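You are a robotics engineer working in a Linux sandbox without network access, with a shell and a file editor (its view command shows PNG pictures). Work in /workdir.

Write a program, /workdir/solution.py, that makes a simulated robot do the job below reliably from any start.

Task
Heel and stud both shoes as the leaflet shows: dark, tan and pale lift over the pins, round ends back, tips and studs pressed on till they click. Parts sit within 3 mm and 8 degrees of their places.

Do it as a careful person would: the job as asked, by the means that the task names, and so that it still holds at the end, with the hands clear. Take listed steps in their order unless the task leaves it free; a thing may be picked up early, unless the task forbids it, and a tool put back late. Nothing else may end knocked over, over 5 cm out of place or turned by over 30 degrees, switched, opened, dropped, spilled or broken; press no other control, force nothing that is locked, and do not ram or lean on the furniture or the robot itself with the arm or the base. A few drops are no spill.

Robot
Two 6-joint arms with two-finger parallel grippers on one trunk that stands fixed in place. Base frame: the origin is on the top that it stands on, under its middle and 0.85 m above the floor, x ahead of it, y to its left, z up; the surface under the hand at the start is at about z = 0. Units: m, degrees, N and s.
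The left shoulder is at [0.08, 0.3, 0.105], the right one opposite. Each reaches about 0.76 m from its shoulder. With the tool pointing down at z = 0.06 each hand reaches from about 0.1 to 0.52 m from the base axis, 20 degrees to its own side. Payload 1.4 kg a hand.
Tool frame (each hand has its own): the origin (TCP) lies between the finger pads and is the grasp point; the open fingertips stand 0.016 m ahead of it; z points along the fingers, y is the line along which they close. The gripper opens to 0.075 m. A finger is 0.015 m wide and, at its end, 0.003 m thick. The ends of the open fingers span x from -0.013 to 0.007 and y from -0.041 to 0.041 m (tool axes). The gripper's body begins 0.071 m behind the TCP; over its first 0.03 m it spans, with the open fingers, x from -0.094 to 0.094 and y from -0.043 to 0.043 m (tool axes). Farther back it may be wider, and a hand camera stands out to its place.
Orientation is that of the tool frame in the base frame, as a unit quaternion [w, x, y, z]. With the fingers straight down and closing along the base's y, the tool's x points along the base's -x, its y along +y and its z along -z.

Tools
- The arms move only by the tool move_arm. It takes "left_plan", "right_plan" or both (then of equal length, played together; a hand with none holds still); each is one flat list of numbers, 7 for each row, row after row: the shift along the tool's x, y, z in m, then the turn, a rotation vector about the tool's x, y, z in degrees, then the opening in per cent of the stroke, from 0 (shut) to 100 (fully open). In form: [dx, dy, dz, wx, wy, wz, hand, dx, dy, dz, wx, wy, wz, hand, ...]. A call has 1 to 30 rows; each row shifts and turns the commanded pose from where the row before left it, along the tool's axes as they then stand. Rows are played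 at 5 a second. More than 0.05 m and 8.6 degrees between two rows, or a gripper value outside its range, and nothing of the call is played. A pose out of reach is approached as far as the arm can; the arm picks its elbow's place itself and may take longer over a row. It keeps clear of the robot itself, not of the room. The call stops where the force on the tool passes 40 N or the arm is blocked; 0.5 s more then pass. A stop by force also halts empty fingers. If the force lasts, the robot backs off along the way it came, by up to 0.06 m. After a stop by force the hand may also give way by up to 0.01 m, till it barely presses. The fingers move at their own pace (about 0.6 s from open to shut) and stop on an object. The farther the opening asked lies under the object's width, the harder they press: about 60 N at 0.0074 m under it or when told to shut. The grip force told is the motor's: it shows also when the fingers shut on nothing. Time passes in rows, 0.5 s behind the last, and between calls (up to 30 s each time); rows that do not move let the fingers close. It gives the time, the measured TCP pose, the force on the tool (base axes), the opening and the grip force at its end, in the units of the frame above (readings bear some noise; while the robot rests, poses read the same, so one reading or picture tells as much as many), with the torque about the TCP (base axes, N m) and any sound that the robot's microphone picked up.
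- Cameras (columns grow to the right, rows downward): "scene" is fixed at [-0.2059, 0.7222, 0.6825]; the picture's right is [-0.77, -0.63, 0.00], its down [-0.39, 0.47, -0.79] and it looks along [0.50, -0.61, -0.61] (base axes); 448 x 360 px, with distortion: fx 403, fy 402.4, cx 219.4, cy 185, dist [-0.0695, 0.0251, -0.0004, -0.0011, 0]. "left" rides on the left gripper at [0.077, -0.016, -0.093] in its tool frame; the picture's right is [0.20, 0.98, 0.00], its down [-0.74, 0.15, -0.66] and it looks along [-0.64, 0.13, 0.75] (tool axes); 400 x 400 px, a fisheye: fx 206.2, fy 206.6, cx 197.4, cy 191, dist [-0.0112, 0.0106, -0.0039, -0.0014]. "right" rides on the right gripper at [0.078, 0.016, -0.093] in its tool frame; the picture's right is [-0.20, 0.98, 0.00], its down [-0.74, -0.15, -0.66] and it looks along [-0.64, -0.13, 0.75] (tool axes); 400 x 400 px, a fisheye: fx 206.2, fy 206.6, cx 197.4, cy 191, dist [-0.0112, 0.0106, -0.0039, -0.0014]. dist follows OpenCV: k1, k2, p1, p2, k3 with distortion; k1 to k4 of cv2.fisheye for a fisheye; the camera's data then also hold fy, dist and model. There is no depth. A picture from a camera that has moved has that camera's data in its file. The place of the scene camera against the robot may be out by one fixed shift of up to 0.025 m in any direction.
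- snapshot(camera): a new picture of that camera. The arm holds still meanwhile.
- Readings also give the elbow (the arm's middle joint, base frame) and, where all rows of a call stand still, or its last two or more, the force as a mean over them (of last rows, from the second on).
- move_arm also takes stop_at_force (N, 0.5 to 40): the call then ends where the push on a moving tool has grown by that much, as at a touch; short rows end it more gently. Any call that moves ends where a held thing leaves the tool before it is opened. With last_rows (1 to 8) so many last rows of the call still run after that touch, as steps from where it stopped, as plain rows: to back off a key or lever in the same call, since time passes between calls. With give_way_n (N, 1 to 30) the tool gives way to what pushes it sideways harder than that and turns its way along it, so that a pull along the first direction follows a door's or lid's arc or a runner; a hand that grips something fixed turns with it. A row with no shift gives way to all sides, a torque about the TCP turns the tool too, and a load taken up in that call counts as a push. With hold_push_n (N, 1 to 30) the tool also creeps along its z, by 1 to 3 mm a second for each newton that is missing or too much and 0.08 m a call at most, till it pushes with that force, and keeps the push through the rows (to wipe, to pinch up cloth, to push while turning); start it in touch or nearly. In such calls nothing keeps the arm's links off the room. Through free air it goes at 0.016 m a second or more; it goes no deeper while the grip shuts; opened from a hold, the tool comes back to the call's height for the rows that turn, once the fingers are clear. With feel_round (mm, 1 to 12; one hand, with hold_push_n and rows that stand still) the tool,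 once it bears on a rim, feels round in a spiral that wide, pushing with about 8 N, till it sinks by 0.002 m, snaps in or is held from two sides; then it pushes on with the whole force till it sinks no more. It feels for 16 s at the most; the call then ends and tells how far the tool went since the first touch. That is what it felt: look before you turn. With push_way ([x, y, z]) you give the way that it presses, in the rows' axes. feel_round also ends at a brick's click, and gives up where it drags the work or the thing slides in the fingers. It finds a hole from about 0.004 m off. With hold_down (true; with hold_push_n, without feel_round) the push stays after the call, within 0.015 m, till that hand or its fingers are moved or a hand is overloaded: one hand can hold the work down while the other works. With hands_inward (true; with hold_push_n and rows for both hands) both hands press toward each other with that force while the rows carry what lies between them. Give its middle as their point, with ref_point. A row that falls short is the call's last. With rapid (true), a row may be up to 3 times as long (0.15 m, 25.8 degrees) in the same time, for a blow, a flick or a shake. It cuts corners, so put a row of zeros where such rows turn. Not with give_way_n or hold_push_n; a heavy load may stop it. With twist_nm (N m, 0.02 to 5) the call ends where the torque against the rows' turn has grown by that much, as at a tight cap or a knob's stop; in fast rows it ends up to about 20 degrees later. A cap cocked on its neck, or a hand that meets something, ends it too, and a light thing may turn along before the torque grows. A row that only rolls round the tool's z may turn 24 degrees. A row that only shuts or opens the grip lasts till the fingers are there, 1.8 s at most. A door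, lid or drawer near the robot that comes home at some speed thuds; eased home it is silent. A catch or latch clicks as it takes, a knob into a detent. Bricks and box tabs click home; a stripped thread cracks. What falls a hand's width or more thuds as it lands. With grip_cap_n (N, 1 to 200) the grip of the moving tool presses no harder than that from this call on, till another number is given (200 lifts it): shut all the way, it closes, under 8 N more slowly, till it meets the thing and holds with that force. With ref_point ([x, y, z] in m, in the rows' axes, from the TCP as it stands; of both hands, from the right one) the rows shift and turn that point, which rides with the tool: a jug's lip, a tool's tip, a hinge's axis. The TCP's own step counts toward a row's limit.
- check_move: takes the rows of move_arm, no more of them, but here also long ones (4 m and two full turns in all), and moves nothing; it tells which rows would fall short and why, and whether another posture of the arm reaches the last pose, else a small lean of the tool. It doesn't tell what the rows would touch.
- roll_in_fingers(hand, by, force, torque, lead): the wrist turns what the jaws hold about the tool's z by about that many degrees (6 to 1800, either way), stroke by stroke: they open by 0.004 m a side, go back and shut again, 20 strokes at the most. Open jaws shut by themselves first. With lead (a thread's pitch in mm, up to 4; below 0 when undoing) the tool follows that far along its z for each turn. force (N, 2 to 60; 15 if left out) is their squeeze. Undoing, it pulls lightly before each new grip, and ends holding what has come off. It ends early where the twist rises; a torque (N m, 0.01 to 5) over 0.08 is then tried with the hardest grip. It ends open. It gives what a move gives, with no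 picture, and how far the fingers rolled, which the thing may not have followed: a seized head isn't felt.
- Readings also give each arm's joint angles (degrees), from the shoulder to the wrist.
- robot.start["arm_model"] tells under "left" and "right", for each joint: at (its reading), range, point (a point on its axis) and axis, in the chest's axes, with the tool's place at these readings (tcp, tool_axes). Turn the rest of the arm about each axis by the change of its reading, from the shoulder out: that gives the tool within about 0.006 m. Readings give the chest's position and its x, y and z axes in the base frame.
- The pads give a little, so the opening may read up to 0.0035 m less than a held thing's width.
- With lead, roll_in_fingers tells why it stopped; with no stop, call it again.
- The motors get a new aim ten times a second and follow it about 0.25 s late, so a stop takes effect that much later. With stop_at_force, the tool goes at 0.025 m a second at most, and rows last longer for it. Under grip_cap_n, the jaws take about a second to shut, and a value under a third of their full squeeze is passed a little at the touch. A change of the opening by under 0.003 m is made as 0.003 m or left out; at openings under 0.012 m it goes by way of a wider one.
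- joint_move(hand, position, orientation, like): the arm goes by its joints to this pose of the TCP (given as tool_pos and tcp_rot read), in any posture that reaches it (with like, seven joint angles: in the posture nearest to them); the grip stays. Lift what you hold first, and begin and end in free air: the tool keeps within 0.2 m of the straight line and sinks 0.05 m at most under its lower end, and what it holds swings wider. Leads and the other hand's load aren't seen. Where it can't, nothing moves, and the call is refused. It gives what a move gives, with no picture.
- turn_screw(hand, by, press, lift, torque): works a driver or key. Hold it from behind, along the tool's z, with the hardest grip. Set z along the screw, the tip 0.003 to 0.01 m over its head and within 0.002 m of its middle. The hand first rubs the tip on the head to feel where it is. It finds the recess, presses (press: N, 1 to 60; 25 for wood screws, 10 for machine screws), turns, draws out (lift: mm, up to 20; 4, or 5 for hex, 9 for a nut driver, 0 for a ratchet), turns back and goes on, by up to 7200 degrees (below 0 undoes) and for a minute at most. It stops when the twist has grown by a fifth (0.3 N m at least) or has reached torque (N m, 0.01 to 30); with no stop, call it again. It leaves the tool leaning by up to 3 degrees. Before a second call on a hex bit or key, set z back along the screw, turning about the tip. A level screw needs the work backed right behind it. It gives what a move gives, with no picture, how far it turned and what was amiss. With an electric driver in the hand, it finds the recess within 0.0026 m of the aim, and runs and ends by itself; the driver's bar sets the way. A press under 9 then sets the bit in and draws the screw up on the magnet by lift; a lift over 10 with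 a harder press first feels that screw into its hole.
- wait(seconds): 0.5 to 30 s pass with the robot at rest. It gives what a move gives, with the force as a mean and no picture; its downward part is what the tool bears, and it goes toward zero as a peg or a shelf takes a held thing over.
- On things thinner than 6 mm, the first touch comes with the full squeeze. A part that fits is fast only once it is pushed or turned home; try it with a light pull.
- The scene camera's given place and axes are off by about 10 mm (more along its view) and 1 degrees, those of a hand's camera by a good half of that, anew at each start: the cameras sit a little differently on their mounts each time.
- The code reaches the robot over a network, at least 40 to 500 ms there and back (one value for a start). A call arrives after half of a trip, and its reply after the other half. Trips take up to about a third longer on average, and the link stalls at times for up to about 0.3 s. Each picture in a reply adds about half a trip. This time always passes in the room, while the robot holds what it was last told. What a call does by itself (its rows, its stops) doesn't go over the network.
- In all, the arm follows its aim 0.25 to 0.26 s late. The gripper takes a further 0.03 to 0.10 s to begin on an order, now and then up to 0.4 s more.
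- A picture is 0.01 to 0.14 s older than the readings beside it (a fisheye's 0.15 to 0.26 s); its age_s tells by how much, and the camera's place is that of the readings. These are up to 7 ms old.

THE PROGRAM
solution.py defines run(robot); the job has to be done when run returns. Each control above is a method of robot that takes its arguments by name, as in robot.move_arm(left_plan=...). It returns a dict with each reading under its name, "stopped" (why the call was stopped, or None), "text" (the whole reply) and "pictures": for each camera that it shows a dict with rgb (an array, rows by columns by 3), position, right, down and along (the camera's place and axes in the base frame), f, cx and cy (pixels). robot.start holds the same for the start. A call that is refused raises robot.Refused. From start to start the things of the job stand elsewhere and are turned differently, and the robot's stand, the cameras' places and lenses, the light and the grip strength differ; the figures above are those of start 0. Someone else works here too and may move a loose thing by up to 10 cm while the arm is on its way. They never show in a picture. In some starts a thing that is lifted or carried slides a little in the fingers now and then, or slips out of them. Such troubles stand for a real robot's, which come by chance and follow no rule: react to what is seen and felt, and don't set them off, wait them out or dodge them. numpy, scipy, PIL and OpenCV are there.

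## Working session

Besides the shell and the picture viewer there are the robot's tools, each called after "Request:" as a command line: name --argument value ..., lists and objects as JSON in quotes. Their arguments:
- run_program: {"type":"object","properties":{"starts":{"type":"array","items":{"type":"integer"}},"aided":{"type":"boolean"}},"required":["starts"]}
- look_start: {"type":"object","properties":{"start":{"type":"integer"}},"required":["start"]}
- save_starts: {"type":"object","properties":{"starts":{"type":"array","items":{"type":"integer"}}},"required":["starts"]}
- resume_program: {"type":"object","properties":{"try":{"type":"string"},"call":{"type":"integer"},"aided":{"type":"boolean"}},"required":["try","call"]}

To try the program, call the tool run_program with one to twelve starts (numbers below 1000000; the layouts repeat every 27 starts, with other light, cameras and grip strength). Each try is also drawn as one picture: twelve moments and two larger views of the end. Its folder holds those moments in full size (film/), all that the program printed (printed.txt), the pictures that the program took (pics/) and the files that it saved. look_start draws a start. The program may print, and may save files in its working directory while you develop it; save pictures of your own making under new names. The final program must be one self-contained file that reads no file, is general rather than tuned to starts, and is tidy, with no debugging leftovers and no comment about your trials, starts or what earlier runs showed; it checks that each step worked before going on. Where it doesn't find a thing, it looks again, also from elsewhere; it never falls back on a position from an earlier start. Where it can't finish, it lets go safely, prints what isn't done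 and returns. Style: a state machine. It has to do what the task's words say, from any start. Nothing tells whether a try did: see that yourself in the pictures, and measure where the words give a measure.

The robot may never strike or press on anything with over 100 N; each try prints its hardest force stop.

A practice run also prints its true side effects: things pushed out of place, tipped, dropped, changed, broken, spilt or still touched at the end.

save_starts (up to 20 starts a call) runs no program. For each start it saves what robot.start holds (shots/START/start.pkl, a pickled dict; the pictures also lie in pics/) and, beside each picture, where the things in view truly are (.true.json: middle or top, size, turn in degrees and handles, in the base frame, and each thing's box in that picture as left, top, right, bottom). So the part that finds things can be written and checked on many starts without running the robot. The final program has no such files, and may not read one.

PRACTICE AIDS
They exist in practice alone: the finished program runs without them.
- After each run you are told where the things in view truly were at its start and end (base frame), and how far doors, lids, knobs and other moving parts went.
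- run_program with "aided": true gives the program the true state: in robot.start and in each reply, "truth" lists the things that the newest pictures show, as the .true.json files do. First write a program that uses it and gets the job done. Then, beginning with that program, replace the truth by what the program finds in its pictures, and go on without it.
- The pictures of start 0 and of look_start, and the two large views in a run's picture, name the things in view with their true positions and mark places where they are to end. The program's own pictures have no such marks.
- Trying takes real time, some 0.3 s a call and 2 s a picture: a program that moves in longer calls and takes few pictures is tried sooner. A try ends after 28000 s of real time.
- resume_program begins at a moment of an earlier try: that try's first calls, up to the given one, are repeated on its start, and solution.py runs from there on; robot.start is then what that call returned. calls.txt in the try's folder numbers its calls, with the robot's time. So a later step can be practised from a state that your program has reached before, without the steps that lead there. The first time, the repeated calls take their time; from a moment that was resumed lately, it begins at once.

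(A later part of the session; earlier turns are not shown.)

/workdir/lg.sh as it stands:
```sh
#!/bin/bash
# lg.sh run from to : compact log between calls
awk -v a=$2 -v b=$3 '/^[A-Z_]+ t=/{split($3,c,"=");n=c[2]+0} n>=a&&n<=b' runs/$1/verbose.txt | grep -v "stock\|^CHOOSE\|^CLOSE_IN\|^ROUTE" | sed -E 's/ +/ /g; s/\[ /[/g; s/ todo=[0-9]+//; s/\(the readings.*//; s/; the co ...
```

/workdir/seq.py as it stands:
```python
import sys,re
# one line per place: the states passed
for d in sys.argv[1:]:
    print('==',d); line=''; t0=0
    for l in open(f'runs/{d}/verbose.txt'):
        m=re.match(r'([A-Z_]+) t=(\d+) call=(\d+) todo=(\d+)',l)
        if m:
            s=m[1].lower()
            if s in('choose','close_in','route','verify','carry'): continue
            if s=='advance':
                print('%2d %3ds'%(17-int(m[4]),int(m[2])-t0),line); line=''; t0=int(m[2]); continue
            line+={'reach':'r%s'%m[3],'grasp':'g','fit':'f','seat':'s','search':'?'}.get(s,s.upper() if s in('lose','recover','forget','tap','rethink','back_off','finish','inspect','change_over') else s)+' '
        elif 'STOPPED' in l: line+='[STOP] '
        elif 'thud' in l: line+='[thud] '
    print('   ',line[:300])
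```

Request:
run_program --starts '[115,93,36,70,118,57,121,122,124,127,128,133]' --aided true

```text
start 115: the program ran to its end; ended at 1136 s after 776 calls; force stops 0; side effects: none; picture: runs/033_start115/film.png
truly, at the start (base frame, m): shoe jack middle [0.235, 0.058, 0.07], turned -90.0 degrees; dark heel lift middle [0.186, 0.453, 0.013], turned 168.0 degrees; tan heel lift middle [0.247, 0.362, 0.013], turned 123.0 degrees; pale heel lift middle [0.399, 0.348, 0.013], turned 123.0 degrees; dark heel lift middle [0.309, 0.268, 0.013], turned -90.0 degrees; tan heel lift middle [0.394, 0.268, 0.013], turned -90.0 degrees; pale heel lift middle [0.228, 0.268, 0.013], turned -90.0 degrees; rubber heel tip middle [0.267, 0.458, 0.013], turned -90.0 degrees; sole stud middle [0.176, -0.162, 0.008], turned 99.0 degrees; sole stud middle [0.252, -0.297, 0.016], turned 167.0 degrees; sole stud middle [0.254, -0.248, 0.016], turned -172.0 degrees; sole stud middle [0.144, -0.215, 0.008], turned 83.0 degrees; rubber heel tip middle [0.368, 0.462, 0.013], turned 70.0 degrees; sole stud middle [0.325, -0.149, 0.008], turned 168.0 degrees; sole stud middle [0.249, -0.349, 0.016], turned -137.0 degrees; sole stud middle [0.126, -0.155, 0.008], turned -67.0 degrees
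truly, at the end (base frame, m): shoe jack middle [0.235, 0.058, 0.07], turned -90.0 degrees; dark heel lift middle [0.146, -0.042, 0.11], turned -90.0 degrees; tan heel lift middle [0.147, -0.042, 0.12], turned -90.0 degrees; pale heel lift middle [0.148, -0.042, 0.13], turned -89.0 degrees; dark heel lift middle [0.146, 0.158, 0.11], turned -90.0 degrees; tan heel lift middle [0.147, 0.158, 0.12], turned -89.0 degrees; pale heel lift middle [0.148, 0.157, 0.13], turned -90.0 degrees; rubber heel tip middle [0.149, -0.042, 0.14], turned -90.0 degrees; sole stud middle [0.301, -0.024, 0.137], turned 142.0 degrees; sole stud middle [0.301, 0.14, 0.137], turned -114.0 degrees; sole stud middle [0.259, 0.137, 0.137], turned -101.0 degrees; rubber heel tip middle [0.149, 0.158, 0.14], turned -89.0 degrees; sole stud middle [0.259, -0.063, 0.137], turned -85.0 degrees; sole stud middle [0.259, 0.179, 0.137], turned -39.0 degrees; sole stud middle [0.259, -0.021, 0.137], turned -127.0 degrees; sole stud middle [0.301, 0.176, 0.137], turned 51.0 degrees
truly, parts that move: label printer print button slides from 0 (shut) to 2 (open) mm: -0 at the start, -0 to -0 on the way, -0 at the end; label printer power switch turns from -7 (shut) to 7 (open) degrees: -7 at the start, -7 to -7 on the way, -7 at the end; parcel scale tare button slides from 0 (shut) to 2 (open) mm: -0 at the start, -0 to -0 on the way, -0 at the end
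Both shoes are heeled and studded.
real 1936 robot 1136 cpu 119 {'rethink': 1, 'grasp': 25, 'turn': 9, 'fit': 18, 'tap': 1, 'change_over': 1}

start 93: the program ran to its end; ended at 899 s after 780 calls; force stops 0; side effects: none; picture: runs/033_start93/film.png
truly, at the start (base frame, m): shoe jack middle [0.235, 0.058, 0.07], turned -90.0 degrees; dark heel lift middle [0.143, 0.456, 0.005], turned -156.0 degrees; tan heel lift middle [0.317, 0.456, 0.013], turned 20.0 degrees; pale heel lift middle [0.396, 0.363, 0.013], turned -90.0 degrees; dark heel lift middle [0.315, 0.377, 0.013], turned 10.0 degrees; tan heel lift middle [0.389, 0.288, 0.013], turned 61.0 degrees; pale heel lift middle [0.263, 0.269, 0.013], turned -14.0 degrees; rubber heel tip middle [0.238, 0.449, 0.013], turned 178.0 degrees; sole stud middle [0.249, -0.199, 0.016], turned 25.0 degrees; sole stud middle [0.169, -0.191, 0.008], turned 177.0 degrees; sole stud middle [0.347, -0.36, 0.008], turned -143.0 degrees; rubber heel tip middle [0.231, 0.349, 0.013], turned -41.0 degrees; sole stud middle [0.29, -0.388, 0.008], turned 138.0 degrees; sole stud middle [0.227, -0.392, 0.008], turned -159.0 degrees; sole stud middle [0.187, -0.152, 0.008], turned -43.0 degrees; sole stud middle [0.271, -0.155, 0.008], turned 129.0 degrees
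truly, at the end (base frame, m): shoe jack middle [0.235, 0.058, 0.07], turned -90.0 degrees; dark heel lift middle [0.146, -0.042, 0.11], turned -90.0 degrees; tan heel lift middle [0.147, 0.158, 0.12], turned -89.0 degrees; pale heel lift middle [0.148, 0.158, 0.13], turned -90.0 degrees; dark heel lift middle [0.146, 0.158, 0.11], turned -90.0 degrees; tan heel lift middle [0.147, -0.042, 0.12], turned -90.0 degrees; pale heel lift middle [0.148, -0.042, 0.13], turned -90.0 degrees; rubber heel tip middle [0.149, -0.042, 0.14], turned -90.0 degrees; sole stud middle [0.301, 0.14, 0.137], turned 69.0 degrees; sole stud middle [0.259, -0.021, 0.137], turned 143.0 degrees; sole stud middle [0.301, -0.06, 0.137], turned -18.0 degrees; sole stud middle [0.259, 0.179, 0.137], turned -53.0 degrees; rubber heel tip middle [0.149, 0.158, 0.14], turned -91.0 degrees; sole stud middle [0.259, -0.063, 0.137], turned -13.0 degrees; sole stud middle [0.301, -0.024, 0.137], turned -54.0 degrees; sole stud middle [0.259, 0.137, 0.137], turned -55.0 degrees
truly, parts that move: label printer print button slides from 0 (shut) to 2 (open) mm: -0 at the start, -0 to -0 on the way, -0 at the end
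Both shoes are heeled and studded.
real 1611 robot 899 cpu 105 {'rethink': 2, 'back_off': 2, 'grasp': 25, 'turn': 7, 'fit': 17, 'tap': 3, 'change_over': 1}

start 36: the program ran to its end; ended at 1057 s after 895 calls; force stops 0; side effects: none; picture: runs/033_start36/film.png
truly, at the start (base frame, m): shoe jack middle [0.228, 0.058, 0.07], turned -90.0 degrees; dark heel lift middle [0.181, 0.397, 0.012], turned -141.0 degrees; tan heel lift middle [0.306, 0.353, 0.013], turned -136.0 degrees; pale heel lift middle [0.396, 0.363, 0.013], turned -90.0 degrees; dark heel lift middle [0.31, 0.268, 0.013], turned -90.0 degrees; tan heel lift middle [0.394, 0.268, 0.013], turned -90.0 degrees; pale heel lift middle [0.228, 0.268, 0.013], turned -90.0 degrees; rubber heel tip middle [0.267, 0.458, 0.013], turned -90.0 degrees; sole stud middle [0.164, -0.172, 0.008], turned -97.0 degrees; sole stud middle [0.164, -0.212, 0.008], turned -162.0 degrees; rubber heel tip middle [0.367, 0.443, 0.013], turned 44.0 degrees; sole stud middle [0.344, -0.212, 0.009], turned 87.0 degrees; sole stud middle [0.317, -0.15, 0.008], turned -52.0 degrees; sole stud middle [0.357, -0.38, 0.008], turned -71.0 degrees; sole stud middle [0.359, -0.169, 0.008], turned 126.0 degrees; label printer print button middle [0.54, -0.305, 0.07], slid to -0.0 (shut 0.0, open 0.002)
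truly, at the end (base frame, m): shoe jack middle [0.227, 0.057, 0.07], turned -91.0 degrees; dark heel lift middle [0.137, -0.041, 0.11], turned -92.0 degrees; tan heel lift middle [0.141, 0.159, 0.12], turned -90.0 degrees; pale heel lift middle [0.142, 0.158, 0.13], turned -91.0 degrees; dark heel lift middle [0.14, 0.158, 0.11], turned -90.0 degrees; tan heel lift middle [0.138, -0.041, 0.12], turned -93.0 degrees; pale heel lift middle [0.139, -0.042, 0.13], turned -91.0 degrees; rubber heel tip middle [0.14, -0.041, 0.14], turned -91.0 degrees; sole stud middle [0.292, -0.026, 0.137], turned -53.0 degrees; sole stud middle [0.25, -0.022, 0.137], turned -115.0 degrees; sole stud middle [0.167, -0.263, 0.008], turned 26.0 degrees; sole stud middle [0.291, -0.062, 0.137], turned 2.0 degrees; rubber heel tip middle [0.143, 0.158, 0.14], turned -91.0 degrees; sole stud middle [0.252, 0.136, 0.137], turned -122.0 degrees; sole stud middle [0.295, 0.174, 0.137], turned -19.0 degrees; sole stud middle [0.294, 0.138, 0.137], turned 9.0 degrees
truly, parts that move: label printer print button slides from 0 (shut) to 2 (open) mm: -0 at the start, -0 to -0 on the way, -0 at the end; label printer power switch turns from -7 (shut) to 7 (open) degrees: -7 at the start, -7 to -7 on the way, -7 at the end; eyelet press ram slides from 0 (shut) to 22 (open) mm: -0 at the start, -0 to -0 on the way, -0 at the end; parcel scale tare button slides from 0 (shut) to 2 (open) mm: -0 at the start, -0 to -0 on the way, -0 at the end
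", line 2603, in run
    try: SETUP(JOB) if 'SETUP' in globals() else None; JOB.run()
                                                       ~~~~~~~^^
  File "solution.py", line 2133, in run
    state = state()
  File "solution.py", line 2555, in g
    try: r = f(s, *a, **k)
             ~^^^^^^^^^^^^
  File "solution.py", line 2191, in inspect
    if T is poses[0] and work.in_place(view):
                         ~~~~~~~~~~~~~^^^^^^
  File "solution.py", line 2557, in g
    after(s, r, pre, *a, **k); return r
    ~~~~~^^^^^^^^^^^^^^^^^^^^
  File "solution.py", line 2587, in <lambda>
    wrap(W, 'in_place', lambda s, r, p, v: note('   in_place', r, *F, '#%d' % (len(LOG) - 1), true(s, s.part.shape, s.target)), clear)
                                                                                                      ^^^^^^^^^^^^
AttributeError: 'NoneType' object has no attribute 'shape'

real 1810 robot 1057 cpu 165 {'search': 17, 'rethink': 1, 'back_off': 12, 'forget': 2, 'grasp': 21, 'turn': 6, 'fit': 15, 'tap': 3, 'recover': 1, 'change_over': 1}

start 70: the program ran to its end; ended at 1037 s after 861 calls; force stops 0; side effects: none; picture: runs/033_start70/film.png
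truly, at the start (base frame, m): shoe jack middle [0.235, 0.058, 0.07], turned -90.0 degrees; dark heel lift middle [0.177, 0.457, 0.012], turned 58.0 degrees; tan heel lift middle [0.311, 0.363, 0.013], turned -90.0 degrees; pale heel lift middle [0.396, 0.363, 0.013], turned -90.0 degrees; dark heel lift middle [0.31, 0.268, 0.013], turned -90.0 degrees; tan heel lift middle [0.394, 0.268, 0.013], turned -90.0 degrees; pale heel lift middle [0.228, 0.268, 0.013], turned -90.0 degrees; rubber heel tip middle [0.267, 0.458, 0.013], turned -90.0 degrees; sole stud middle [0.163, -0.225, 0.008], turned 88.0 degrees; sole stud middle [0.167, -0.18, 0.008], turned -147.0 degrees; sole stud middle [0.181, -0.301, 0.008], turned -111.0 degrees; sole stud middle [0.348, -0.376, 0.008], turned -166.0 degrees; rubber heel tip middle [0.357, 0.458, 0.013], turned -90.0 degrees; sole stud middle [0.145, -0.246, 0.008], turned 21.0 degrees; sole stud middle [0.266, -0.147, 0.008], turned 33.0 degrees; sole stud middle [0.336, -0.168, 0.008], turned 5.0 degrees
truly, at the end (base frame, m): shoe jack middle [0.235, 0.058, 0.07], turned -90.0 degrees; dark heel lift middle [0.146, -0.042, 0.11], turned -90.0 degrees; tan heel lift middle [0.147, -0.042, 0.12], turned -89.0 degrees; pale heel lift middle [0.148, 0.158, 0.13], turned -89.0 degrees; dark heel lift middle [0.146, 0.158, 0.11], turned -89.0 degrees; tan heel lift middle [0.148, 0.158, 0.12], turned -89.0 degrees; pale heel lift middle [0.148, -0.042, 0.13], turned -90.0 degrees; rubber heel tip middle [0.149, -0.042, 0.14], turned -90.0 degrees; sole stud middle [0.301, -0.06, 0.137], turned -54.0 degrees; sole stud middle [0.259, -0.063, 0.137], turned 113.0 degrees; sole stud middle [0.301, -0.024, 0.137], turned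 -129.0 degrees; sole stud middle [0.259, 0.179, 0.137], turned -81.0 degrees; rubber heel tip middle [0.149, 0.158, 0.14], turned -90.0 degrees; sole stud middle [0.259, -0.021, 0.137], turned -16.0 degrees; sole stud middle [0.301, 0.176, 0.137], turned 106.0 degrees; stud board middle [0.267, -0.279, 0.009], turned -93.0 degrees
truly, parts that move: eyelet press ram slides from 0 (shut) to 22 (open) mm: -0 at the start, -0 to -0 on the way, -0 at the end; parcel scale tare button slides from 0 (shut) to 2 (open) mm: -0 at the start, -0 to -0 on the way, -0 at the end; label printer power switch turns from -7 (shut) to 7 (open) degrees: -7 at the start, -7 to -7 on the way, -7 at the end
Both shoes are heeled and studded.
real 1801 robot 1037 cpu 139 {'rethink': 1, 'grasp': 27, 'turn': 11, 'fit': 19, 'tap': 1, 'change_over': 1}

start 118: the program ran to its end; ended at 942 s after 783 calls; force stops 0; side effects: none; picture: runs/033_start118/film.png
truly, at the start (base frame, m): shoe jack middle [0.232, 0.044, 0.07], turned -89.0 degrees; dark heel lift middle [0.195, 0.372, 0.013], turned -58.0 degrees; tan heel lift middle [0.31, 0.363, 0.013], turned -90.0 degrees; pale heel lift middle [0.395, 0.363, 0.013], turned -90.0 degrees; dark heel lift middle [0.309, 0.268, 0.013], turned -90.0 degrees; tan heel lift middle [0.389, 0.29, 0.013], turned -176.0 degrees; pale heel lift middle [0.228, 0.268, 0.013], turned -90.0 degrees; rubber heel tip middle [0.193, 0.472, 0.013], turned 173.0 degrees; sole stud middle [0.161, -0.274, 0.008], turned -76.0 degrees; sole stud middle [0.172, -0.169, 0.008], turned -126.0 degrees; sole stud middle [0.265, -0.278, 0.016], turned -50.0 degrees; sole stud middle [0.328, -0.25, 0.016], turned 28.0 degrees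; rubber heel tip middle [0.37, 0.473, 0.013], turned 55.0 degrees; sole stud middle [0.379, -0.387, 0.008], turned 31.0 degrees; sole stud middle [0.295, -0.138, 0.008], turned -95.0 degrees; sole stud middle [0.364, -0.175, 0.008], turned 102.0 degrees
truly, at the end (base frame, m): shoe jack middle [0.231, 0.044, 0.07], turned -89.0 degrees; dark heel lift middle [0.145, -0.058, 0.11], turned -88.0 degrees; tan heel lift middle [0.147, -0.058, 0.12], turned -89.0 degrees; pale heel lift middle [0.148, -0.059, 0.13], turned -89.0 degrees; rubber heel tip middle [0.148, -0.058, 0.14], turned -89.0 degrees; sole stud middle [0.299, -0.037, 0.137], turned -176.0 degrees; sole stud middle [0.257, -0.035, 0.137], turned -175.0 degrees; sole stud middle [0.254, 0.123, 0.137], turned 21.0 degrees; sole stud middle [0.3, -0.073, 0.137], turned -55.0 degrees; sole stud middle [0.258, -0.077, 0.137], turned -64.0 degrees; heel board middle [0.31, 0.363, 0.004], turned -90.0 degrees; stud board middle [0.255, -0.272, 0.009], turned -90.0 degrees; eyelet press ram middle [0.32, -0.48, 0.109], slid to -0.0 (shut 0.0, open 0.022); eyelet press lever middle [0.295, -0.48, 0.299], turned to -0.0 degrees (shut 0.0, open 50.0); shoe leaflet middle [0.55, 0.258, 0.133], turned -90.0 degrees; label printer print button middle [0.54, -0.305, 0.07], slid to -0.0 (shut 0.0, open 0.002)
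truly, parts that move: eyelet press ram slides from 0 (shut) to 22 (open) mm: -0 at the start, -0 to -0 on the way, -0 at the end; eyelet press lever turns from 0 (shut) to 50 (open) degrees: -0 at the start, -0 to -0 on the way, -0 at the end; label printer print button slides from 0 (shut) to 2 (open) mm: -0 at the start, -0 to -0 on the way, -0 at the end
Both shoes are heeled and studded.
real 1726 robot 942 cpu 127 {'back_off': 3, 'grasp': 23, 'turn': 7, 'fit': 17, 'tap': 3, 'change_over': 1}

start 57: the program ran to its end; ended at 1386 s after 1073 calls; force stops 0; side effects: none; picture: runs/033_start57/film.png
truly, at the start (base frame, m): shoe jack middle [0.235, 0.058, 0.07], turned -90.0 degrees; dark heel lift middle [0.15, 0.358, 0.009], turned -165.0 degrees; tan heel lift middle [0.308, 0.369, 0.013], turned -92.0 degrees; pale heel lift middle [0.389, 0.383, 0.013], turned -64.0 degrees; dark heel lift middle [0.303, 0.274, 0.013], turned -92.0 degrees; tan heel lift middle [0.388, 0.271, 0.013], turned -92.0 degrees; pale heel lift middle [0.227, 0.258, 0.013], turned 103.0 degrees; rubber heel tip middle [0.165, 0.468, 0.009], turned -51.0 degrees; sole stud middle [0.221, -0.153, 0.008], turned -109.0 degrees; sole stud middle [0.157, -0.198, 0.008], turned 151.0 degrees; sole stud middle [0.26, -0.191, 0.016], turned -154.0 degrees; sole stud middle [0.22, -0.133, 0.008], turned 87.0 degrees; rubber heel tip middle [0.307, 0.466, 0.013], turned 60.0 degrees; sole stud middle [0.372, -0.153, 0.008], turned -114.0 degrees; sole stud middle [0.342, -0.328, 0.008], turned -68.0 degrees; sole stud middle [0.25, -0.353, 0.016], turned 111.0 degrees
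truly, at the end (base frame, m): shoe jack middle [0.235, 0.058, 0.07], turned -90.0 degrees; dark heel lift middle [0.146, -0.042, 0.11], turned -90.0 degrees; tan heel lift middle [0.147, -0.042, 0.12], turned -89.0 degrees; pale heel lift middle [0.149, 0.158, 0.13], turned -91.0 degrees; dark heel lift middle [0.146, 0.158, 0.11], turned -90.0 degrees; tan heel lift middle [0.147, 0.158, 0.12], turned -88.0 degrees; pale heel lift middle [0.148, -0.042, 0.13], turned -90.0 degrees; rubber heel tip middle [0.149, -0.042, 0.14], turned -90.0 degrees; sole stud middle [0.301, -0.06, 0.137], turned -52.0 degrees; sole stud middle [0.301, 0.176, 0.137], turned 88.0 degrees; sole stud middle [0.259, 0.137, 0.137], turned -72.0 degrees; sole stud middle [0.301, -0.024, 0.137], turned 55.0 degrees; rubber heel tip middle [0.149, 0.158, 0.14], turned -90.0 degrees; sole stud middle [0.259, -0.021, 0.137], turned 8.0 degrees; sole stud middle [0.324, 0.193, 0.007], turned -14.0 degrees; sole stud middle [0.259, 0.179, 0.137], turned 157.0 degrees
", line 2603, in run
    try: SETUP(JOB) if 'SETUP' in globals() else None; JOB.run()
                                                       ~~~~~~~^^
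  File "solution.py", line 2133, in run
    state = state()
  File "solution.py", line 2555, in g
    try: r = f(s, *a, **k)
             ~^^^^^^^^^^^^
  File "solution.py", line 2191, in inspect
    if T is poses[0] and work.in_place(view):
                         ~~~~~~~~~~~~~^^^^^^
  File "solution.py", line 2557, in g
    after(s, r, pre, *a, **k); return r
    ~~~~~^^^^^^^^^^^^^^^^^^^^
  File "solution.py", line 2587, in <lambda>
    wrap(W, 'in_place', lambda s, r, p, v: note('   in_place', r, *F, '#%d' % (len(LOG) - 1), true(s, s.part.shape, s.target)), clear)
                                                                                                      ^^^^^^^^^^^^
AttributeError: 'NoneType' object has no attribute 'shape'

real 2284 robot 1386 cpu 199 {'search': 17, 'rethink': 3, 'back_off': 5, 'grasp': 26, 'turn': 9, 'fit': 17, 'tap': 4, 'change_over': 1}

start 121: the program ran to its end; ended at 1599 s after 1100 calls; force stops 0; side effects: none; picture: runs/033_start121/film.png
truly, at the start (base frame, m): shoe jack middle [0.235, 0.058, 0.07], turned -90.0 degrees; dark heel lift middle [0.19, 0.356, 0.013], turned -139.0 degrees; tan heel lift middle [0.311, 0.363, 0.013], turned -90.0 degrees; pale heel lift middle [0.395, 0.363, 0.013], turned -90.0 degrees; dark heel lift middle [0.309, 0.268, 0.013], turned -90.0 degrees; tan heel lift middle [0.394, 0.268, 0.013], turned -90.0 degrees; pale heel lift middle [0.228, 0.268, 0.013], turned -90.0 degrees; rubber heel tip middle [0.276, 0.471, 0.013], turned -58.0 degrees; sole stud middle [0.252, -0.246, 0.017], turned 94.0 degrees; sole stud middle [0.367, -0.311, 0.008], turned 171.0 degrees; rubber heel tip middle [0.357, 0.458, 0.013], turned -90.0 degrees; sole stud middle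 [0.361, -0.249, 0.008], turned 150.0 degrees; sole stud middle [0.303, -0.142, 0.008], turned 124.0 degrees; sole stud middle [0.231, -0.401, 0.008], turned -24.0 degrees; sole stud middle [0.254, -0.32, 0.017], turned -87.0 degrees; label printer print button middle [0.54, -0.305, 0.07], slid to -0.0 (shut 0.0, open 0.002)
truly, at the end (base frame, m): shoe jack middle [0.235, 0.058, 0.07], turned -90.0 degrees; dark heel lift middle [0.147, -0.042, 0.11], turned -90.0 degrees; tan heel lift middle [0.148, -0.042, 0.12], turned -89.0 degrees; pale heel lift middle [0.149, 0.158, 0.13], turned -89.0 degrees; dark heel lift middle [0.147, 0.158, 0.11], turned -90.0 degrees; tan heel lift middle [0.148, 0.158, 0.12], turned -91.0 degrees; pale heel lift middle [0.148, -0.042, 0.13], turned -90.0 degrees; rubber heel tip middle [0.149, 0.158, 0.14], turned -89.0 degrees; sole stud middle [0.301, 0.14, 0.137], turned 39.0 degrees; sole stud middle [0.301, -0.06, 0.137], turned -161.0 degrees; sole stud middle [0.301, -0.024, 0.137], turned -34.0 degrees; sole stud middle [0.259, 0.137, 0.137], turned 146.0 degrees; rubber heel tip middle [0.149, -0.042, 0.14], turned -89.0 degrees; sole stud middle [0.259, -0.021, 0.137], turned 172.0 degrees; sole stud middle [0.259, -0.063, 0.137], turned -28.0 degrees; heel board middle [0.31, 0.363, 0.004], turned -90.0 degrees
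truly, parts that move: label printer print button slides from 0 (shut) to 2 (open) mm: -0 at the start, -0 to -0 on the way, -0 at the end; eyelet press ram slides from 0 (shut) to 22 (open) mm: -0 at the start, -0 to -0 on the way, -0 at the end; label printer power switch turns from -7 (shut) to 7 (open) degrees: -7 at the start, -7 to -7 on the way, -7 at the end; parcel scale tare button slides from 0 (shut) to 2 (open) mm: -0 at the start, -0 to -0 on the way, -0 at the end
Both shoes are heeled and studded.
real 2545 robot 1599 cpu 188 {'rethink': 6, 'back_off': 2, 'grasp': 32, 'turn': 16, 'fit': 20, 'tap': 5, 'recover': 2, 'change_over': 1}

start 122: the program ran to its end; ended at 928 s after 788 calls; force stops 0; side effects: none; picture: runs/033_start122/film.png
truly, at the start (base frame, m): shoe jack middle [0.229, 0.043, 0.07], turned -89.0 degrees; dark heel lift middle [0.187, 0.406, 0.013], turned 125.0 degrees; tan heel lift middle [0.299, 0.347, 0.013], turned -68.0 degrees; pale heel lift middle [0.184, 0.488, 0.013], turned -95.0 degrees; dark heel lift middle [0.305, 0.264, 0.013], turned -91.0 degrees; tan heel lift middle [0.39, 0.262, 0.013], turned -91.0 degrees; pale heel lift middle [0.212, 0.246, 0.013], turned 38.0 degrees; rubber heel tip middle [0.267, 0.455, 0.012], turned -91.0 degrees; sole stud middle [0.259, -0.296, 0.016], turned 83.0 degrees; sole stud middle [0.152, -0.199, 0.008], turned 42.0 degrees; sole stud middle [0.351, -0.246, 0.009], turned 89.0 degrees; rubber heel tip middle [0.34, 0.439, 0.013], turned 101.0 degrees; sole stud middle [0.366, -0.146, 0.008], turned 17.0 degrees; sole stud middle [0.259, -0.405, 0.008], turned 126.0 degrees; sole stud middle [0.35, -0.377, 0.008], turned -116.0 degrees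; sole stud middle [0.383, -0.337, 0.008], turned -130.0 degrees
truly, at the end (base frame, m): shoe jack middle [0.228, 0.043, 0.07], turned -89.0 degrees; dark heel lift middle [0.142, -0.059, 0.11], turned -88.0 degrees; tan heel lift middle [0.138, 0.141, 0.12], turned -88.0 degrees; pale heel lift middle [0.14, 0.141, 0.13], turned -88.0 degrees; dark heel lift middle [0.137, 0.141, 0.11], turned -89.0 degrees; tan heel lift middle [0.143, -0.059, 0.12], turned -88.0 degrees; pale heel lift middle [0.144, -0.058, 0.13], turned -89.0 degrees; rubber heel tip middle [0.145, -0.059, 0.14], turned -89.0 degrees; sole stud middle [0.297, -0.074, 0.137], turned 71.0 degrees; sole stud middle [0.251, 0.123, 0.137], turned 167.0 degrees; sole stud middle [0.254, -0.035, 0.137], turned 171.0 degrees; rubber heel tip middle [0.141, 0.141, 0.14], turned -89.0 degrees; sole stud middle [0.25, 0.165, 0.137], turned 55.0 degrees; sole stud middle [0.296, -0.038, 0.137], turned -133.0 degrees; sole stud middle [0.293, 0.126, 0.137], turned -37.0 degrees; sole stud middle [0.292, 0.162, 0.137], turned -60.0 degrees
truly, parts that move: label printer print button slides from 0 (shut) to 2 (open) mm: -0 at the start, -0 to -0 on the way, -0 at the end; label printer power switch turns from -7 (shut) to 7 (open) degrees: -7 at the start, -7 to -7 on the way, -7 at the end; eyelet press ram slides from 0 (shut) to 22 (open) mm: -0 at the start, -0 to -0 on the way, -0 at the end; parcel scale tare button slides from 0 (shut) to 2 (open) mm: -0 at the start, -0 to -0 on the way, -0 at the end
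Both shoes are heeled and studded.
real 1653 robot 928 cpu 131 {'rethink': 1, 'grasp': 25, 'turn': 9, 'fit': 17, 'tap': 2, 'change_over': 1}

start 124: the program ran to its end; ended at 1504 s after 958 calls; force stops 0; side effects: none; picture: runs/033_start124/film.png
truly, at the start (base frame, m): shoe jack middle [0.235, 0.058, 0.07], turned -90.0 degrees; dark heel lift middle [0.177, 0.457, 0.012], turned 58.0 degrees; tan heel lift middle [0.311, 0.363, 0.013], turned -90.0 degrees; pale heel lift middle [0.396, 0.363, 0.013], turned -90.0 degrees; dark heel lift middle [0.31, 0.268, 0.013], turned -90.0 degrees; tan heel lift middle [0.394, 0.268, 0.013], turned -90.0 degrees; pale heel lift middle [0.228, 0.268, 0.013], turned -90.0 degrees; rubber heel tip middle [0.267, 0.458, 0.013], turned -90.0 degrees; sole stud middle [0.163, -0.225, 0.008], turned 88.0 degrees; sole stud middle [0.167, -0.18, 0.008], turned -147.0 degrees; sole stud middle [0.181, -0.301, 0.008], turned -111.0 degrees; sole stud middle [0.348, -0.376, 0.008], turned -166.0 degrees; rubber heel tip middle [0.357, 0.458, 0.013], turned -90.0 degrees; sole stud middle [0.145, -0.246, 0.008], turned 21.0 degrees; sole stud middle [0.266, -0.147, 0.008], turned 33.0 degrees; sole stud middle [0.336, -0.168, 0.008], turned 5.0 degrees
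truly, at the end (base frame, m): shoe jack middle [0.235, 0.058, 0.07], turned -90.0 degrees; dark heel lift middle [0.146, -0.042, 0.11], turned -90.0 degrees; tan heel lift middle [0.147, -0.042, 0.12], turned -90.0 degrees; pale heel lift middle [0.148, 0.158, 0.13], turned -89.0 degrees; dark heel lift middle [0.146, 0.158, 0.11], turned -88.0 degrees; tan heel lift middle [0.147, 0.158, 0.12], turned -88.0 degrees; pale heel lift middle [0.148, -0.042, 0.13], turned -90.0 degrees; rubber heel tip middle [0.149, -0.042, 0.14], turned -90.0 degrees; sole stud middle [0.259, -0.063, 0.137], turned 149.0 degrees; sole stud middle [0.259, -0.021, 0.137], turned -14.0 degrees; sole stud middle [0.301, 0.176, 0.137], turned -72.0 degrees; rubber heel tip middle [0.149, 0.158, 0.14], turned -90.0 degrees; sole stud middle [0.259, 0.137, 0.137], turned -70.0 degrees; sole stud middle [0.259, 0.179, 0.137], turned 95.0 degrees; sole stud middle [0.301, 0.14, 0.137], turned -24.0 degrees; stud board middle [0.267, -0.279, 0.009], turned -93.0 degrees
truly, parts that move: eyelet press ram slides from 0 (shut) to 22 (open) mm: -0 at the start, -0 to -0 on the way, -0 at the end; work table third drawer slides from 0 (shut) to 296 (open) mm: 0 at the start, 0 to 0 on the way, 0 at the end; eyelet press lever turns from 0 (shut) to 50 (open) degrees: -0 at the start, -0 to -0 on the way, -0 at the end; label printer print button slides from 0 (shut) to 2 (open) mm: -0 at the start, -0 to -0 on the way, -0 at the end; label printer power switch turns from -7 (shut) to 7 (open) degrees: -7 at the start, -7 to -7 on the way, -7 at the end
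Both shoes are heeled and studded.
real 2355 robot 1504 cpu 183 {'rethink': 3, 'back_off': 3, 'forget': 1, 'grasp': 29, 'turn': 13, 'fit': 17, 'tap': 4, 'recover': 1, 'change_over': 1}

start 127: the program ran to its end; ended at 1031 s after 841 calls; force stops 0; side effects: none; picture: runs/033_start127/film.png
truly, at the start (base frame, m): shoe jack middle [0.285, 0.058, 0.07], turned -90.0 degrees; dark heel lift middle [0.184, 0.291, 0.005], turned 131.0 degrees; tan heel lift middle [0.244, 0.471, 0.013], turned -73.0 degrees; pale heel lift middle [0.446, 0.394, 0.013], turned -34.0 degrees; dark heel lift middle [0.359, 0.268, 0.013], turned -90.0 degrees; tan heel lift middle [0.442, 0.287, 0.013], turned 78.0 degrees; pale heel lift middle [0.284, 0.25, 0.013], turned -3.0 degrees; rubber heel tip middle [0.282, 0.359, 0.013], turned -15.0 degrees; sole stud middle [0.188, -0.16, 0.008], turned -99.0 degrees; sole stud middle [0.209, -0.217, 0.008], turned 38.0 degrees; sole stud middle [0.285, -0.197, 0.015], turned 90.0 degrees; sole stud middle [0.37, -0.218, 0.016], turned -66.0 degrees; rubber heel tip middle [0.356, 0.394, 0.013], turned 173.0 degrees; sole stud middle [0.419, -0.154, 0.008], turned 120.0 degrees; sole stud middle [0.401, -0.3, 0.008], turned 25.0 degrees; sole stud middle [0.426, -0.365, 0.008], turned 19.0 degrees
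truly, at the end (base frame, m): shoe jack middle [0.285, 0.058, 0.07], turned -90.0 degrees; dark heel lift middle [0.196, 0.158, 0.11], turned -90.0 degrees; tan heel lift middle [0.197, -0.042, 0.12], turned -89.0 degrees; pale heel lift middle [0.198, 0.158, 0.13], turned -89.0 degrees; dark heel lift middle [0.196, -0.042, 0.11], turned -89.0 degrees; tan heel lift middle [0.197, 0.158, 0.12], turned -89.0 degrees; pale heel lift middle [0.198, -0.042, 0.13], turned -89.0 degrees; rubber heel tip middle [0.199, 0.158, 0.14], turned -90.0 degrees; sole stud middle [0.351, -0.06, 0.137], turned 151.0 degrees; sole stud middle [0.351, -0.024, 0.137], turned 15.0 degrees; sole stud middle [0.309, -0.021, 0.137], turned 150.0 degrees; rubber heel tip middle [0.199, -0.042, 0.14], turned -90.0 degrees; sole stud middle [0.309, 0.179, 0.137], turned 93.0 degrees; sole stud middle [0.309, -0.063, 0.137], turned -91.0 degrees; stud board middle [0.297, -0.26, 0.009], turned -90.0 degrees; heel board middle [0.36, 0.363, 0.004], turned -90.0 degrees
truly, parts that move: eyelet press ram slides from 0 (shut) to 22 (open) mm: -0 at the start, -0 to -0 on the way, -0 at the end
Both shoes are heeled and studded.
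real 1927 robot 1031 cpu 102 {'rethink': 1, 'back_off': 1, 'forget': 1, 'grasp': 23, 'turn': 7, 'fit': 16, 'tap': 3, 'change_over': 1}

start 128: the program ran to its end; ended at 717 s after 624 calls; force stops 0; side effects: none; picture: runs/033_start128/film.png
truly, at the start (base frame, m): shoe jack middle [0.285, 0.058, 0.07], turned -90.0 degrees; dark heel lift middle [0.23, 0.357, 0.012], turned 69.0 degrees; tan heel lift middle [0.374, 0.377, 0.013], turned 80.0 degrees; pale heel lift middle [0.446, 0.363, 0.013], turned -90.0 degrees; dark heel lift middle [0.357, 0.287, 0.013], turned -73.0 degrees; tan heel lift middle [0.445, 0.268, 0.013], turned -90.0 degrees; pale heel lift middle [0.266, 0.255, 0.013], turned -171.0 degrees; rubber heel tip middle [0.317, 0.458, 0.013], turned -90.0 degrees; sole stud middle [0.27, -0.197, 0.02], turned -90.0 degrees; sole stud middle [0.236, -0.235, 0.016], turned -126.0 degrees; sole stud middle [0.27, -0.297, 0.02], turned -90.0 degrees; sole stud middle [0.307, -0.39, 0.008], turned -44.0 degrees; rubber heel tip middle [0.425, 0.462, 0.013], turned 88.0 degrees; sole stud middle [0.418, -0.242, 0.008], turned 160.0 degrees; sole stud middle [0.372, -0.337, 0.016], turned 92.0 degrees; sole stud middle [0.402, -0.289, 0.008], turned -128.0 degrees
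truly, at the end (base frame, m): shoe jack middle [0.285, 0.058, 0.07], turned -90.0 degrees; dark heel lift middle [0.196, 0.158, 0.11], turned -90.0 degrees; tan heel lift middle [0.197, 0.158, 0.12], turned -89.0 degrees; pale heel lift middle [0.199, 0.158, 0.13], turned -89.0 degrees; dark heel lift middle [0.196, -0.042, 0.11], turned -89.0 degrees; tan heel lift middle [0.197, -0.042, 0.12], turned -90.0 degrees; pale heel lift middle [0.198, -0.042, 0.13], turned -90.0 degrees; rubber heel tip middle [0.199, -0.042, 0.14], turned -89.0 degrees; sole stud middle [0.309, 0.179, 0.137], turned -59.0 degrees; sole stud middle [0.309, 0.137, 0.137], turned -11.0 degrees; rubber heel tip middle [0.199, 0.158, 0.14], turned -90.0 degrees; sole stud middle [0.351, -0.06, 0.137], turned -130.0 degrees; sole stud middle [0.351, 0.176, 0.137], turned 157.0 degrees; sole stud middle [0.351, 0.14, 0.137], turned -78.0 degrees; sole stud middle [0.351, -0.024, 0.137], turned 35.0 degrees; stud board middle [0.304, -0.273, 0.009], turned -90.0 degrees
truly, parts that move: eyelet press ram slides from 0 (shut) to 22 (open) mm: -0 at the start, -0 to -0 on the way, -0 at the end
Both shoes are heeled and studded.
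real 1319 robot 717 cpu 70 {'forget': 1, 'grasp': 18, 'turn': 2, 'fit': 16, 'tap': 2, 'change_over': 1}

start 133: the program ran to its end; ended at 1169 s after 886 calls; force stops 0; side effects: none; picture: runs/033_start133/film.png
truly, at the start (base frame, m): shoe jack middle [0.285, 0.058, 0.07], turned -90.0 degrees; dark heel lift middle [0.174, 0.276, 0.005], turned -122.0 degrees; tan heel lift middle [0.224, 0.477, 0.011], turned -140.0 degrees; pale heel lift middle [0.445, 0.363, 0.013], turned -90.0 degrees; dark heel lift middle [0.359, 0.268, 0.013], turned -90.0 degrees; tan heel lift middle [0.444, 0.268, 0.013], turned -90.0 degrees; pale heel lift middle [0.313, 0.379, 0.013], turned 34.0 degrees; rubber heel tip middle [0.317, 0.458, 0.013], turned -90.0 degrees; sole stud middle [0.276, -0.136, 0.008], turned -137.0 degrees; sole stud middle [0.309, -0.261, 0.016], turned 86.0 degrees; sole stud middle [0.391, -0.403, 0.008], turned -82.0 degrees; rubber heel tip middle [0.407, 0.458, 0.013], turned -90.0 degrees; sole stud middle [0.212, -0.134, 0.008], turned 20.0 degrees; sole stud middle [0.416, -0.293, 0.008], turned 117.0 degrees; sole stud middle [0.305, -0.36, 0.016], turned -176.0 degrees; heel board middle [0.36, 0.363, 0.004], turned -90.0 degrees
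truly, at the end (base frame, m): shoe jack middle [0.285, 0.058, 0.07], turned -90.0 degrees; dark heel lift middle [0.197, -0.042, 0.11], turned -89.0 degrees; tan heel lift middle [0.198, -0.042, 0.12], turned -90.0 degrees; pale heel lift middle [0.199, -0.042, 0.13], turned -90.0 degrees; dark heel lift middle [0.196, 0.158, 0.11], turned -90.0 degrees; tan heel lift middle [0.197, 0.158, 0.12], turned -90.0 degrees; pale heel lift middle [0.198, 0.158, 0.13], turned -90.0 degrees; rubber heel tip middle [0.199, -0.042, 0.14], turned -90.0 degrees; sole stud middle [0.309, -0.063, 0.137], turned -31.0 degrees; sole stud middle [0.351, 0.176, 0.137], turned 138.0 degrees; sole stud middle [0.351, -0.06, 0.137], turned -7.0 degrees; sole stud middle [0.309, 0.137, 0.137], turned 68.0 degrees; rubber heel tip middle [0.199, 0.158, 0.14], turned -90.0 degrees; sole stud middle [0.351, -0.024, 0.137], turned -4.0 degrees; sole stud middle [0.351, 0.14, 0.137], turned 178.0 degrees; sole stud middle [0.309, 0.179, 0.137], turned -96.0 degrees
truly, parts that move: eyelet press ram slides from 0 (shut) to 22 (open) mm: -0 at the start, -0 to -0 on the way, -0 at the end; label printer print button slides from 0 (shut) to 2 (open) mm: -0 at the start, -0 to -0 on the way, -0 at the end; label printer power switch turns from -7 (shut) to 7 (open) degrees: -7 at the start, -7 to -7 on the way, -7 at the end
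Both shoes are heeled and studded.
real 1936 robot 1169 cpu 146 {'search': 4, 'back_off': 6, 'grasp': 25, 'turn': 9, 'fit': 16, 'tap': 2, 'recover': 1, 'change_over': 1}
```

```bash
cd /workdir && sed -i 's/true(s, s.part.shape, s.target)), clear)/true(s, s.shape, s.target)), clear)/' dev/hook.py && python3 seq.py 033_start36 033_start57 033_start121 033_start124 033_start133 | grep -v -E "^ ?[1-8] .* f s $"
```

```text
== 033_start36
 9  69s CHANGE_OVER calibrate survey r352 g f s 
10  35s r380 g f s 
11  43s r408 g f s 
12  81s r443 g turn r464 g f s TAP 
13  36s r507 g f s 
14  73s r536 g turn r557 g f s TAP 
15 114s r597 RECOVER r608 BACK_OFF r624 g turn r647 g f s TAP 
    r691 FORGET r696 RETHINK r704 BACK_OFF r713 BACK_OFF r729 BACK_OFF ? ? r742 BACK_OFF ? ? r759 BACK_OFF ? ? r783 BACK_OFF ? ? r796 BACK_OFF ? ? r806 BACK_OFF ? ? r819 BACK_OFF ? ? r843 BACK_OFF ? ? r868 BACK_OFF ? INSPECT 
== 033_start57
 9 294s CHANGE_OVER calibrate survey r346 BACK_OFF r356 g BACK_OFF r377 BACK_OFF r388 BACK_OFF r408 RETHINK r413 g f s [STOP] [thud] INSPECT survey r485 g f s TAP 
10  67s r548 g f s [STOP] TAP 
11  47s r600 g f s 
12  65s r636 g f miss f s 
13  54s r690 g f s TAP 
14 213s r731 RETHINK r736 g turn r761 RETHINK r769 g turn r795 g turn r823 BACK_OFF r833 g turn r861 g f s 
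15 147s r890 g turn r911 g turn r939 g turn r962 g f s TAP 
    ? ? ? ? ? ? ? ? ? ? ? ? ? ? ? ? ? INSPECT 
== 033_start121
 9  92s CHANGE_OVER calibrate survey r461 g RECOVER f s 
10  48s r494 g f s 
11 159s r525 g turn r549 RECOVER r563 RETHINK r569 g turn r590 RETHINK r595 g f s 
12 215s r624 g turn r645 RETHINK r650 g turn r671 RETHINK r677 g turn r704 g turn r725 g f s [STOP] TAP 
13 102s r766 g turn r787 g f s TAP 
14 166s r829 g turn r850 RETHINK r855 g turn r882 g turn r903 g f s TAP 
15 105s r944 g turn r965 RETHINK r970 g f s TAP 
16 131s r1010 g turn r1037 g turn r1058 g f s TAP 
    FINISH 
== 033_start124
 9  94s CHANGE_OVER calibrate survey r351 g f s 
10  48s r381 g f s 
11  47s r410 g f s 
12 178s r438 g turn r459 RETHINK r468 g turn r495 g f s TAP 
13  76s r535 g turn r557 g f s 
14 269s r585 BACK_OFF r589 g turn r617 g turn r642 BACK_OFF r655 RETHINK r660 g turn r681 RETHINK r689 g turn r710 g f s TAP 
15 144s r749 RECOVER r761 BACK_OFF r778 g turn r800 g f s TAP 
16 173s r840 g turn r868 g turn r895 g turn r916 g f s TAP 
    FINISH 
== 033_start133
 9  92s CHANGE_OVER calibrate survey r402 g f s 
10  43s r439 g f s 
11  43s r468 g f s 
12  50s r499 g f s 
13  38s r529 g f s 
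14  41s r558 g f s 
15 150s r589 BACK_OFF r599 BACK_OFF r609 g turn r636 g turn r657 g f s TAP 
16 248s r696 BACK_OFF r705 g turn r732 BACK_OFF r744 BACK_OFF ? ? r768 BACK_OFF ? ? r789 g turn r816 g turn r837 g f s TAP 
    FINISH 
```

```bash
cd /workdir && ./lg.sh 033_start36 690 800 150; echo ======; ./lg.sh 033_start57 340 470 150
```

```text
VERIFY t=806 call=690
 jack True 0.79/49/h1/s0.8 #691
 in_place True o36 #691 | err [4. 2.1 -0.4] tilt 0/0
ADVANCE t=806 call=691
REACH t=806 call=691
 plan stud [149.9 -277.4 4.7] 125:318/-15
 locate False o0 #696 [149.9 -277.4 4.7] off [-0.4 -0.1 54.7] | err [-8.1 -14.3 -0. ] tilt 180/180
FORGET t=812 call=696
REACH t=812 call=696
 plan stud [165.1 -260.7 11.5] 53:342/-15
 locate True o32 #701 [164.7 -260.3 11. ] off [-1.4 0.7 53.9] | err [6.6 2.8 -0.7] tilt 0/180
 locate True o36 #703 [165. -260.4 10. ] off [0.1 0. 20.3] | err [6.9 2.6 5.3] tilt 180/180
RETHINK t=823 call=704
REACH t=823 call=704
 plan stud [165. -260.4 10. ] 87:390/-30
 locate True o36 #709 [165.6 -260.8 9.1] off [-1.4 -0. 54.9] | err [7.6 2.3 4.4] tilt 180/180
 locate True o36 #711 [165.7 -261. 8.8] off [-0.6 -0.1 17.9] | err [7.8 2.1 4.2] tilt 180/180
 settle 8.8 -> 4.7 board 12
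BACK_OFF t=834 call=712
REACH t=836 call=713
 plan stud [166.4 -261.3 4.7] 127:342/-15
 locate True o33 #718 [166.2 -261.5 4.7] off [-0.5 0.4 54.3] | err [8.2 1.5 0.1] tilt 180/180
 locate True o34 #720 [166.2 -261.5 4.8] off [-0.9 -0.2 17.6] | err [8.3 1.5 0.1] tilt 180/180
 settle 4.8 -> 4.6 board 12
 locate True o31 #722 [166.4 -261.5 4.7] off [-1.1 -0.3 6.1] | err [8.5 1.5 0. ] tilt 180/180
 locate True o29 #724 [166.6 -261.4 4.7] off [-3.1 0.6 4.6] | err [8.7 1.6 0. ] tilt 180/180
 locate True o27 #726 [166.6 -261.4 4.7] off [-3.9 0.4 4. ] | err [8.7 1.6 0.1] tilt 180/180
 locate True o27 #728 [166.7 -261.4 4.8] off [-4.1 0.5 3.6] | err [8.8 1.6 0.1] tilt 180/180
BACK_OFF t=852 call=728
REACH t=854 call=729
 plan stud [166.7 -261.4 4.8] 150:318/-30
 locate True o34 #734 [166.4 -261.4 4.8] off [-1.8 1.3 55.6] | err [8.5 1.6 0.1] tilt 180/180
 locate True o31 #736 [166.4 -261.5 4.8] off [-0.8 1.1 18.6] | err [8.5 1.5 0.2] tilt 180/180
 settle 4.8 -> 4.6 board 12
BACK_OFF t=863 call=737
SEARCH t=864 call=738
SEARCH t=864 call=738
REACH t=867 call=742
 plan stud [166.4 -261.5 4.6] 152:330/-15
 locate True o33 #747 [166.2 -261.3 4.6] off [-0.5 1. 53.8] | err [8.4 1.7 -0. ] tilt 180/180
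 locate True o36 #749 [166.3 -261.5 4.7] off [-0.9 1. 17.8] | err [8.4 1.5 0.1] tilt 180/180
 settle 4.7 -> 4.6 board 12
BACK_OFF t=877 call=750
SEARCH t=878 call=751
SEARCH t=882 call=755
REACH t=888 call=759
 plan stud [166.3 -261.6 4.6] 156:342/5
 locate True o30 #764 [166.2 -261.7 4.6] off [-2. -0.7 53.7] | err [8.3 1.3 -0. ] tilt 180/180
 locate True o30 #766 [166.3 -261.5 4.6] off [-1.6 -1.3 16.8] | err [8.4 1.5 -0. ] tilt 180/180
 settle 4.6 -> 4.6 board 12
 locate True o29 #768 [166.2 -261.4 4.5] off [-1.9 -1.4 7. ] | err [8.3 1.6 -0.1] tilt 180/180
 locate True o28 #770 [166. -261.3 4.5] off [-2. -1.2 6.7] | err [8.1 1.7 -0.2] tilt 180/180
 locate True o31 #772 [165.8 -261.2 4.4] off [-1.5 -1.5 6.7] | err [7.9 1.8 -0.2] tilt 180/180
 locate True o31 #774 [165.7 -261.1 4.3] off [-1.6 -1.2 6.9] | err [7.8 1.9 -0.3] tilt 180/180
BACK_OFF t=904 call=774
SEARCH t=906 call=775
SEARCH t=912 call=779
REACH t=918 call=783
 plan stud [165.7 -261.1 4.3] 167:366/-30
 locate True o35 #788 [166. -261.3 4.3] off [-1.5 0.4 54. ] | err [8.1 1.7 -0.3] tilt 180/180
 locate True o30 #790 [166.1 -261.4 4.3] off [-1.6 -0.3 16.1] | err [8.2 1.6 -0.3] tilt 180/180
 settle 4.3 -> 4.4 board 12
BACK_OFF t=929 call=791
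SEARCH t=930 call=792
SEARCH t=935 call=796
REACH t=935 call=796
 plan stud [166.1 -261.4 4.4] 173:414/-30
 plan stud [166.1 -261.4 4.4] 173:402/-30
 locate True o30 #802 [166.2 -261.3 4.4] off [-1.1 0. 54.2] | err [8.2 1.7 -0.2] tilt 180/180
======
REACH t=430 call=346
 plan stud [267.5 -197.4 19.5] 0:390/35
 locate True o33 #352 [268. -195.3 23.3] off [-1.2 -3.2 49.7] | err [13.5 -12.7 3.9] tilt 0/0
 locate True o35 #354 [267. -196.3 27.4] off [5.4 2.8 14.4] | err [8.7 -14.8 7.9] tilt 0/0
 settle 27.4 -> 23.8 board -24
BACK_OFF t=444 call=355
REACH t=445 call=356
 plan stud [356.7 -256.9 11.5] 0:366/35
 locate True o36 #361 [356.9 -254.7 13. ] off [2. -2.4 51.8] | err [28.5 71.2 1.7] tilt 0/0
 locate True o32 #364 [354. -255.1 17.4] off [5.9 1.3 11.3] | err [22.8 70.7 6.1] tilt 0/0
 settle 17.4 -> 12.1 board 16
 locate True o35 #367 [357.3 -255.7 12.7] off [2.4 -0.1 -4.5] | err [27.2 71.6 1.5] tilt 0/0
 locate True o34 #370 [357.4 -255.8 12.7] off [-1.9 -0.3 -4.3] | err [27.1 71.6 1.6] tilt 0/0
 locate True o34 #372 [357.3 -255.8 12.8] off [3. 0.5 3.8] | err [26.8 71.7 1.7] tilt 0/0
 locate True o35 #374 [357.3 -255.8 13. ] off [2.9 0.6 2.2] | err [26.5 71.7 1.8] tilt 0/0
GRASP t=462 call=374
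BACK_OFF t=465 call=376
REACH t=466 call=377
 plan stud [226.2 -136.4 11.5] 0:414/35
 locate True o35 #383 [226.6 -135.2 14.5] off [-1. -0.7 50. ] | err [6.2 -9. 3.2] tilt 0/0
 locate True o34 #386 [224.8 -137.8 18.8] off [3.4 4.7 12.5] | err [3.2 7.5 7.5] tilt 0/180
 settle 18.8 -> 18.7 board 36
BACK_OFF t=478 call=387
REACH t=479 call=388
 plan stud [247.8 -373. 11.5] 0:330/35
 locate True o21 #395 [255.6 -371.9 21.3] off [-6.5 -2.4 46.3] | err [20. -24.6 2.2] tilt 0/0
 locate True o27 #397 [254. -370.3 24.3] off [2.7 -3.1 13.2] | err [17.5 -22.5 5.2] tilt 0/0
 settle 24.3 -> 19.8 board -22
 locate True o27 #399 [256.5 -371.4 19.9] off [1.1 -0.1 5.7] | err [20. -23.3 0.9] tilt 0/0
 locate True o27 #402 [256.3 -371. 20.1] off [1.5 -0.5 5.1] | err [18.5 -22.5 1. ] tilt 0/0
 locate True o27 #405 [256. -370.6 20.2] off [2.2 -0.9 4.4] | err [17.9 -21.8 1.1] tilt 0/0
 locate True o27 #407 [255.8 -370.2 20.3] off [2.6 -1.1 4. ] | err [17.4 -21.2 1.3] tilt 0/0
BACK_OFF t=499 call=407
REACH t=501 call=408
 plan stud [345.3 -345.1 9.4] 42:-42/-7
 locate True o29 #413 [340.7 -343.5 8.3] off [6.5 -1.6 54.3] | err [8.5 -13.6 -2.8] tilt 0/0
RETHINK t=507 call=413
REACH t=507 call=413
 plan stud [340.7 -343.5 8.3] 2:354/35
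 locate True o36 #418 [340.7 -340.5 14.8] off [0.3 -3.6 46. ] | err [8. -10. 3.8] tilt 0/0
 locate True o35 #421 [340.5 -340.5 15.3] off [2.1 1.6 17. ] | err [7.7 -10.1 4.3] tilt 0/0
 settle 15.3 -> 18.8 board -6
 locate True o33 #423 [337.9 -340. 18.8] off [0.6 0.7 -0.6] | err [5.9 -10.1 7.7] tilt 0/0
GRASP t=521 call=423
 measure True o18 #426 open 15.6 [4.7 0.3 13.5] slant 36
CARRY t=524 call=426
 measure True o17 #431 open 15.6 [4.7 0.3 13.6] slant 37
 jack True 0.71/17/h0/s1.6 #431 held at [1. 6.3 25.8] | err [-12.2 -9.3 4.5] tilt 15/16
FIT t=532 call=431
 measure True o16 #434 open 15.6 [4.8 0.5 13.7] slant 37
 jack True 0.58/15/h0/s4.3 #434 held at [2.4 5.1 8.2] | err [-12.7 -7.6 0.9] tilt 14/16
 measure True o18 #437 open 15.6 [4.8 0.5 13.8] slant 37
 jack True 0.60/15/h0/s1.5 #437 held at [1.4 3.8 14.1] | err [-11.7 -7.9 1.9] tilt 15/17
 measure True o18 #442 open 15.6 [4.7 0.7 13.8] slant 38
 jack False 0.11/3/h0/s1.5 0.52/13/h0/s2.8 #442 held at [2.3 2.5 -0.6] | err [-12.3 -9.9 -2. ] tilt 2/6
 thread True [0. 0.] [2.3 2.5 -0.6] | err [-12.3 -9.9 -2. ] tilt 2/6
SEAT t=546 call=442
 STOPPED move_arm stopped in row 4 (right hand): the arm was blocked
 RAISE stopped in row 4 (right hand): the arm was blocked
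 press (27,) [3. 4.3 -0.8 0.7 -0.5 -0.3] [1.5, 3.6, 25.1]
 HEARD thud call 446
VERIFY t=558 call=449
 jack True 0.52/13/h0/s4.3 0.79/19/h0/s3.8 #451
 in_place False o0 #451 | err [-22.9 -16.1 129.6] tilt 0/41
INSPECT t=558 call=451
 find_jack True 0.80/80/h2/s5.0 [253.5 55.5 0. ]
 jack True 0.76/60/h1/s2.7 #460
 jack True 0.74/46/h5/s4.5 #464
 jack True 0.74/23/h4/s1.6 #469
 in_place False o0 #469 | err [-22.1 -16.8 129.7] tilt 0/41
 jack True 0.88/61/h5/s2.4 #473
```

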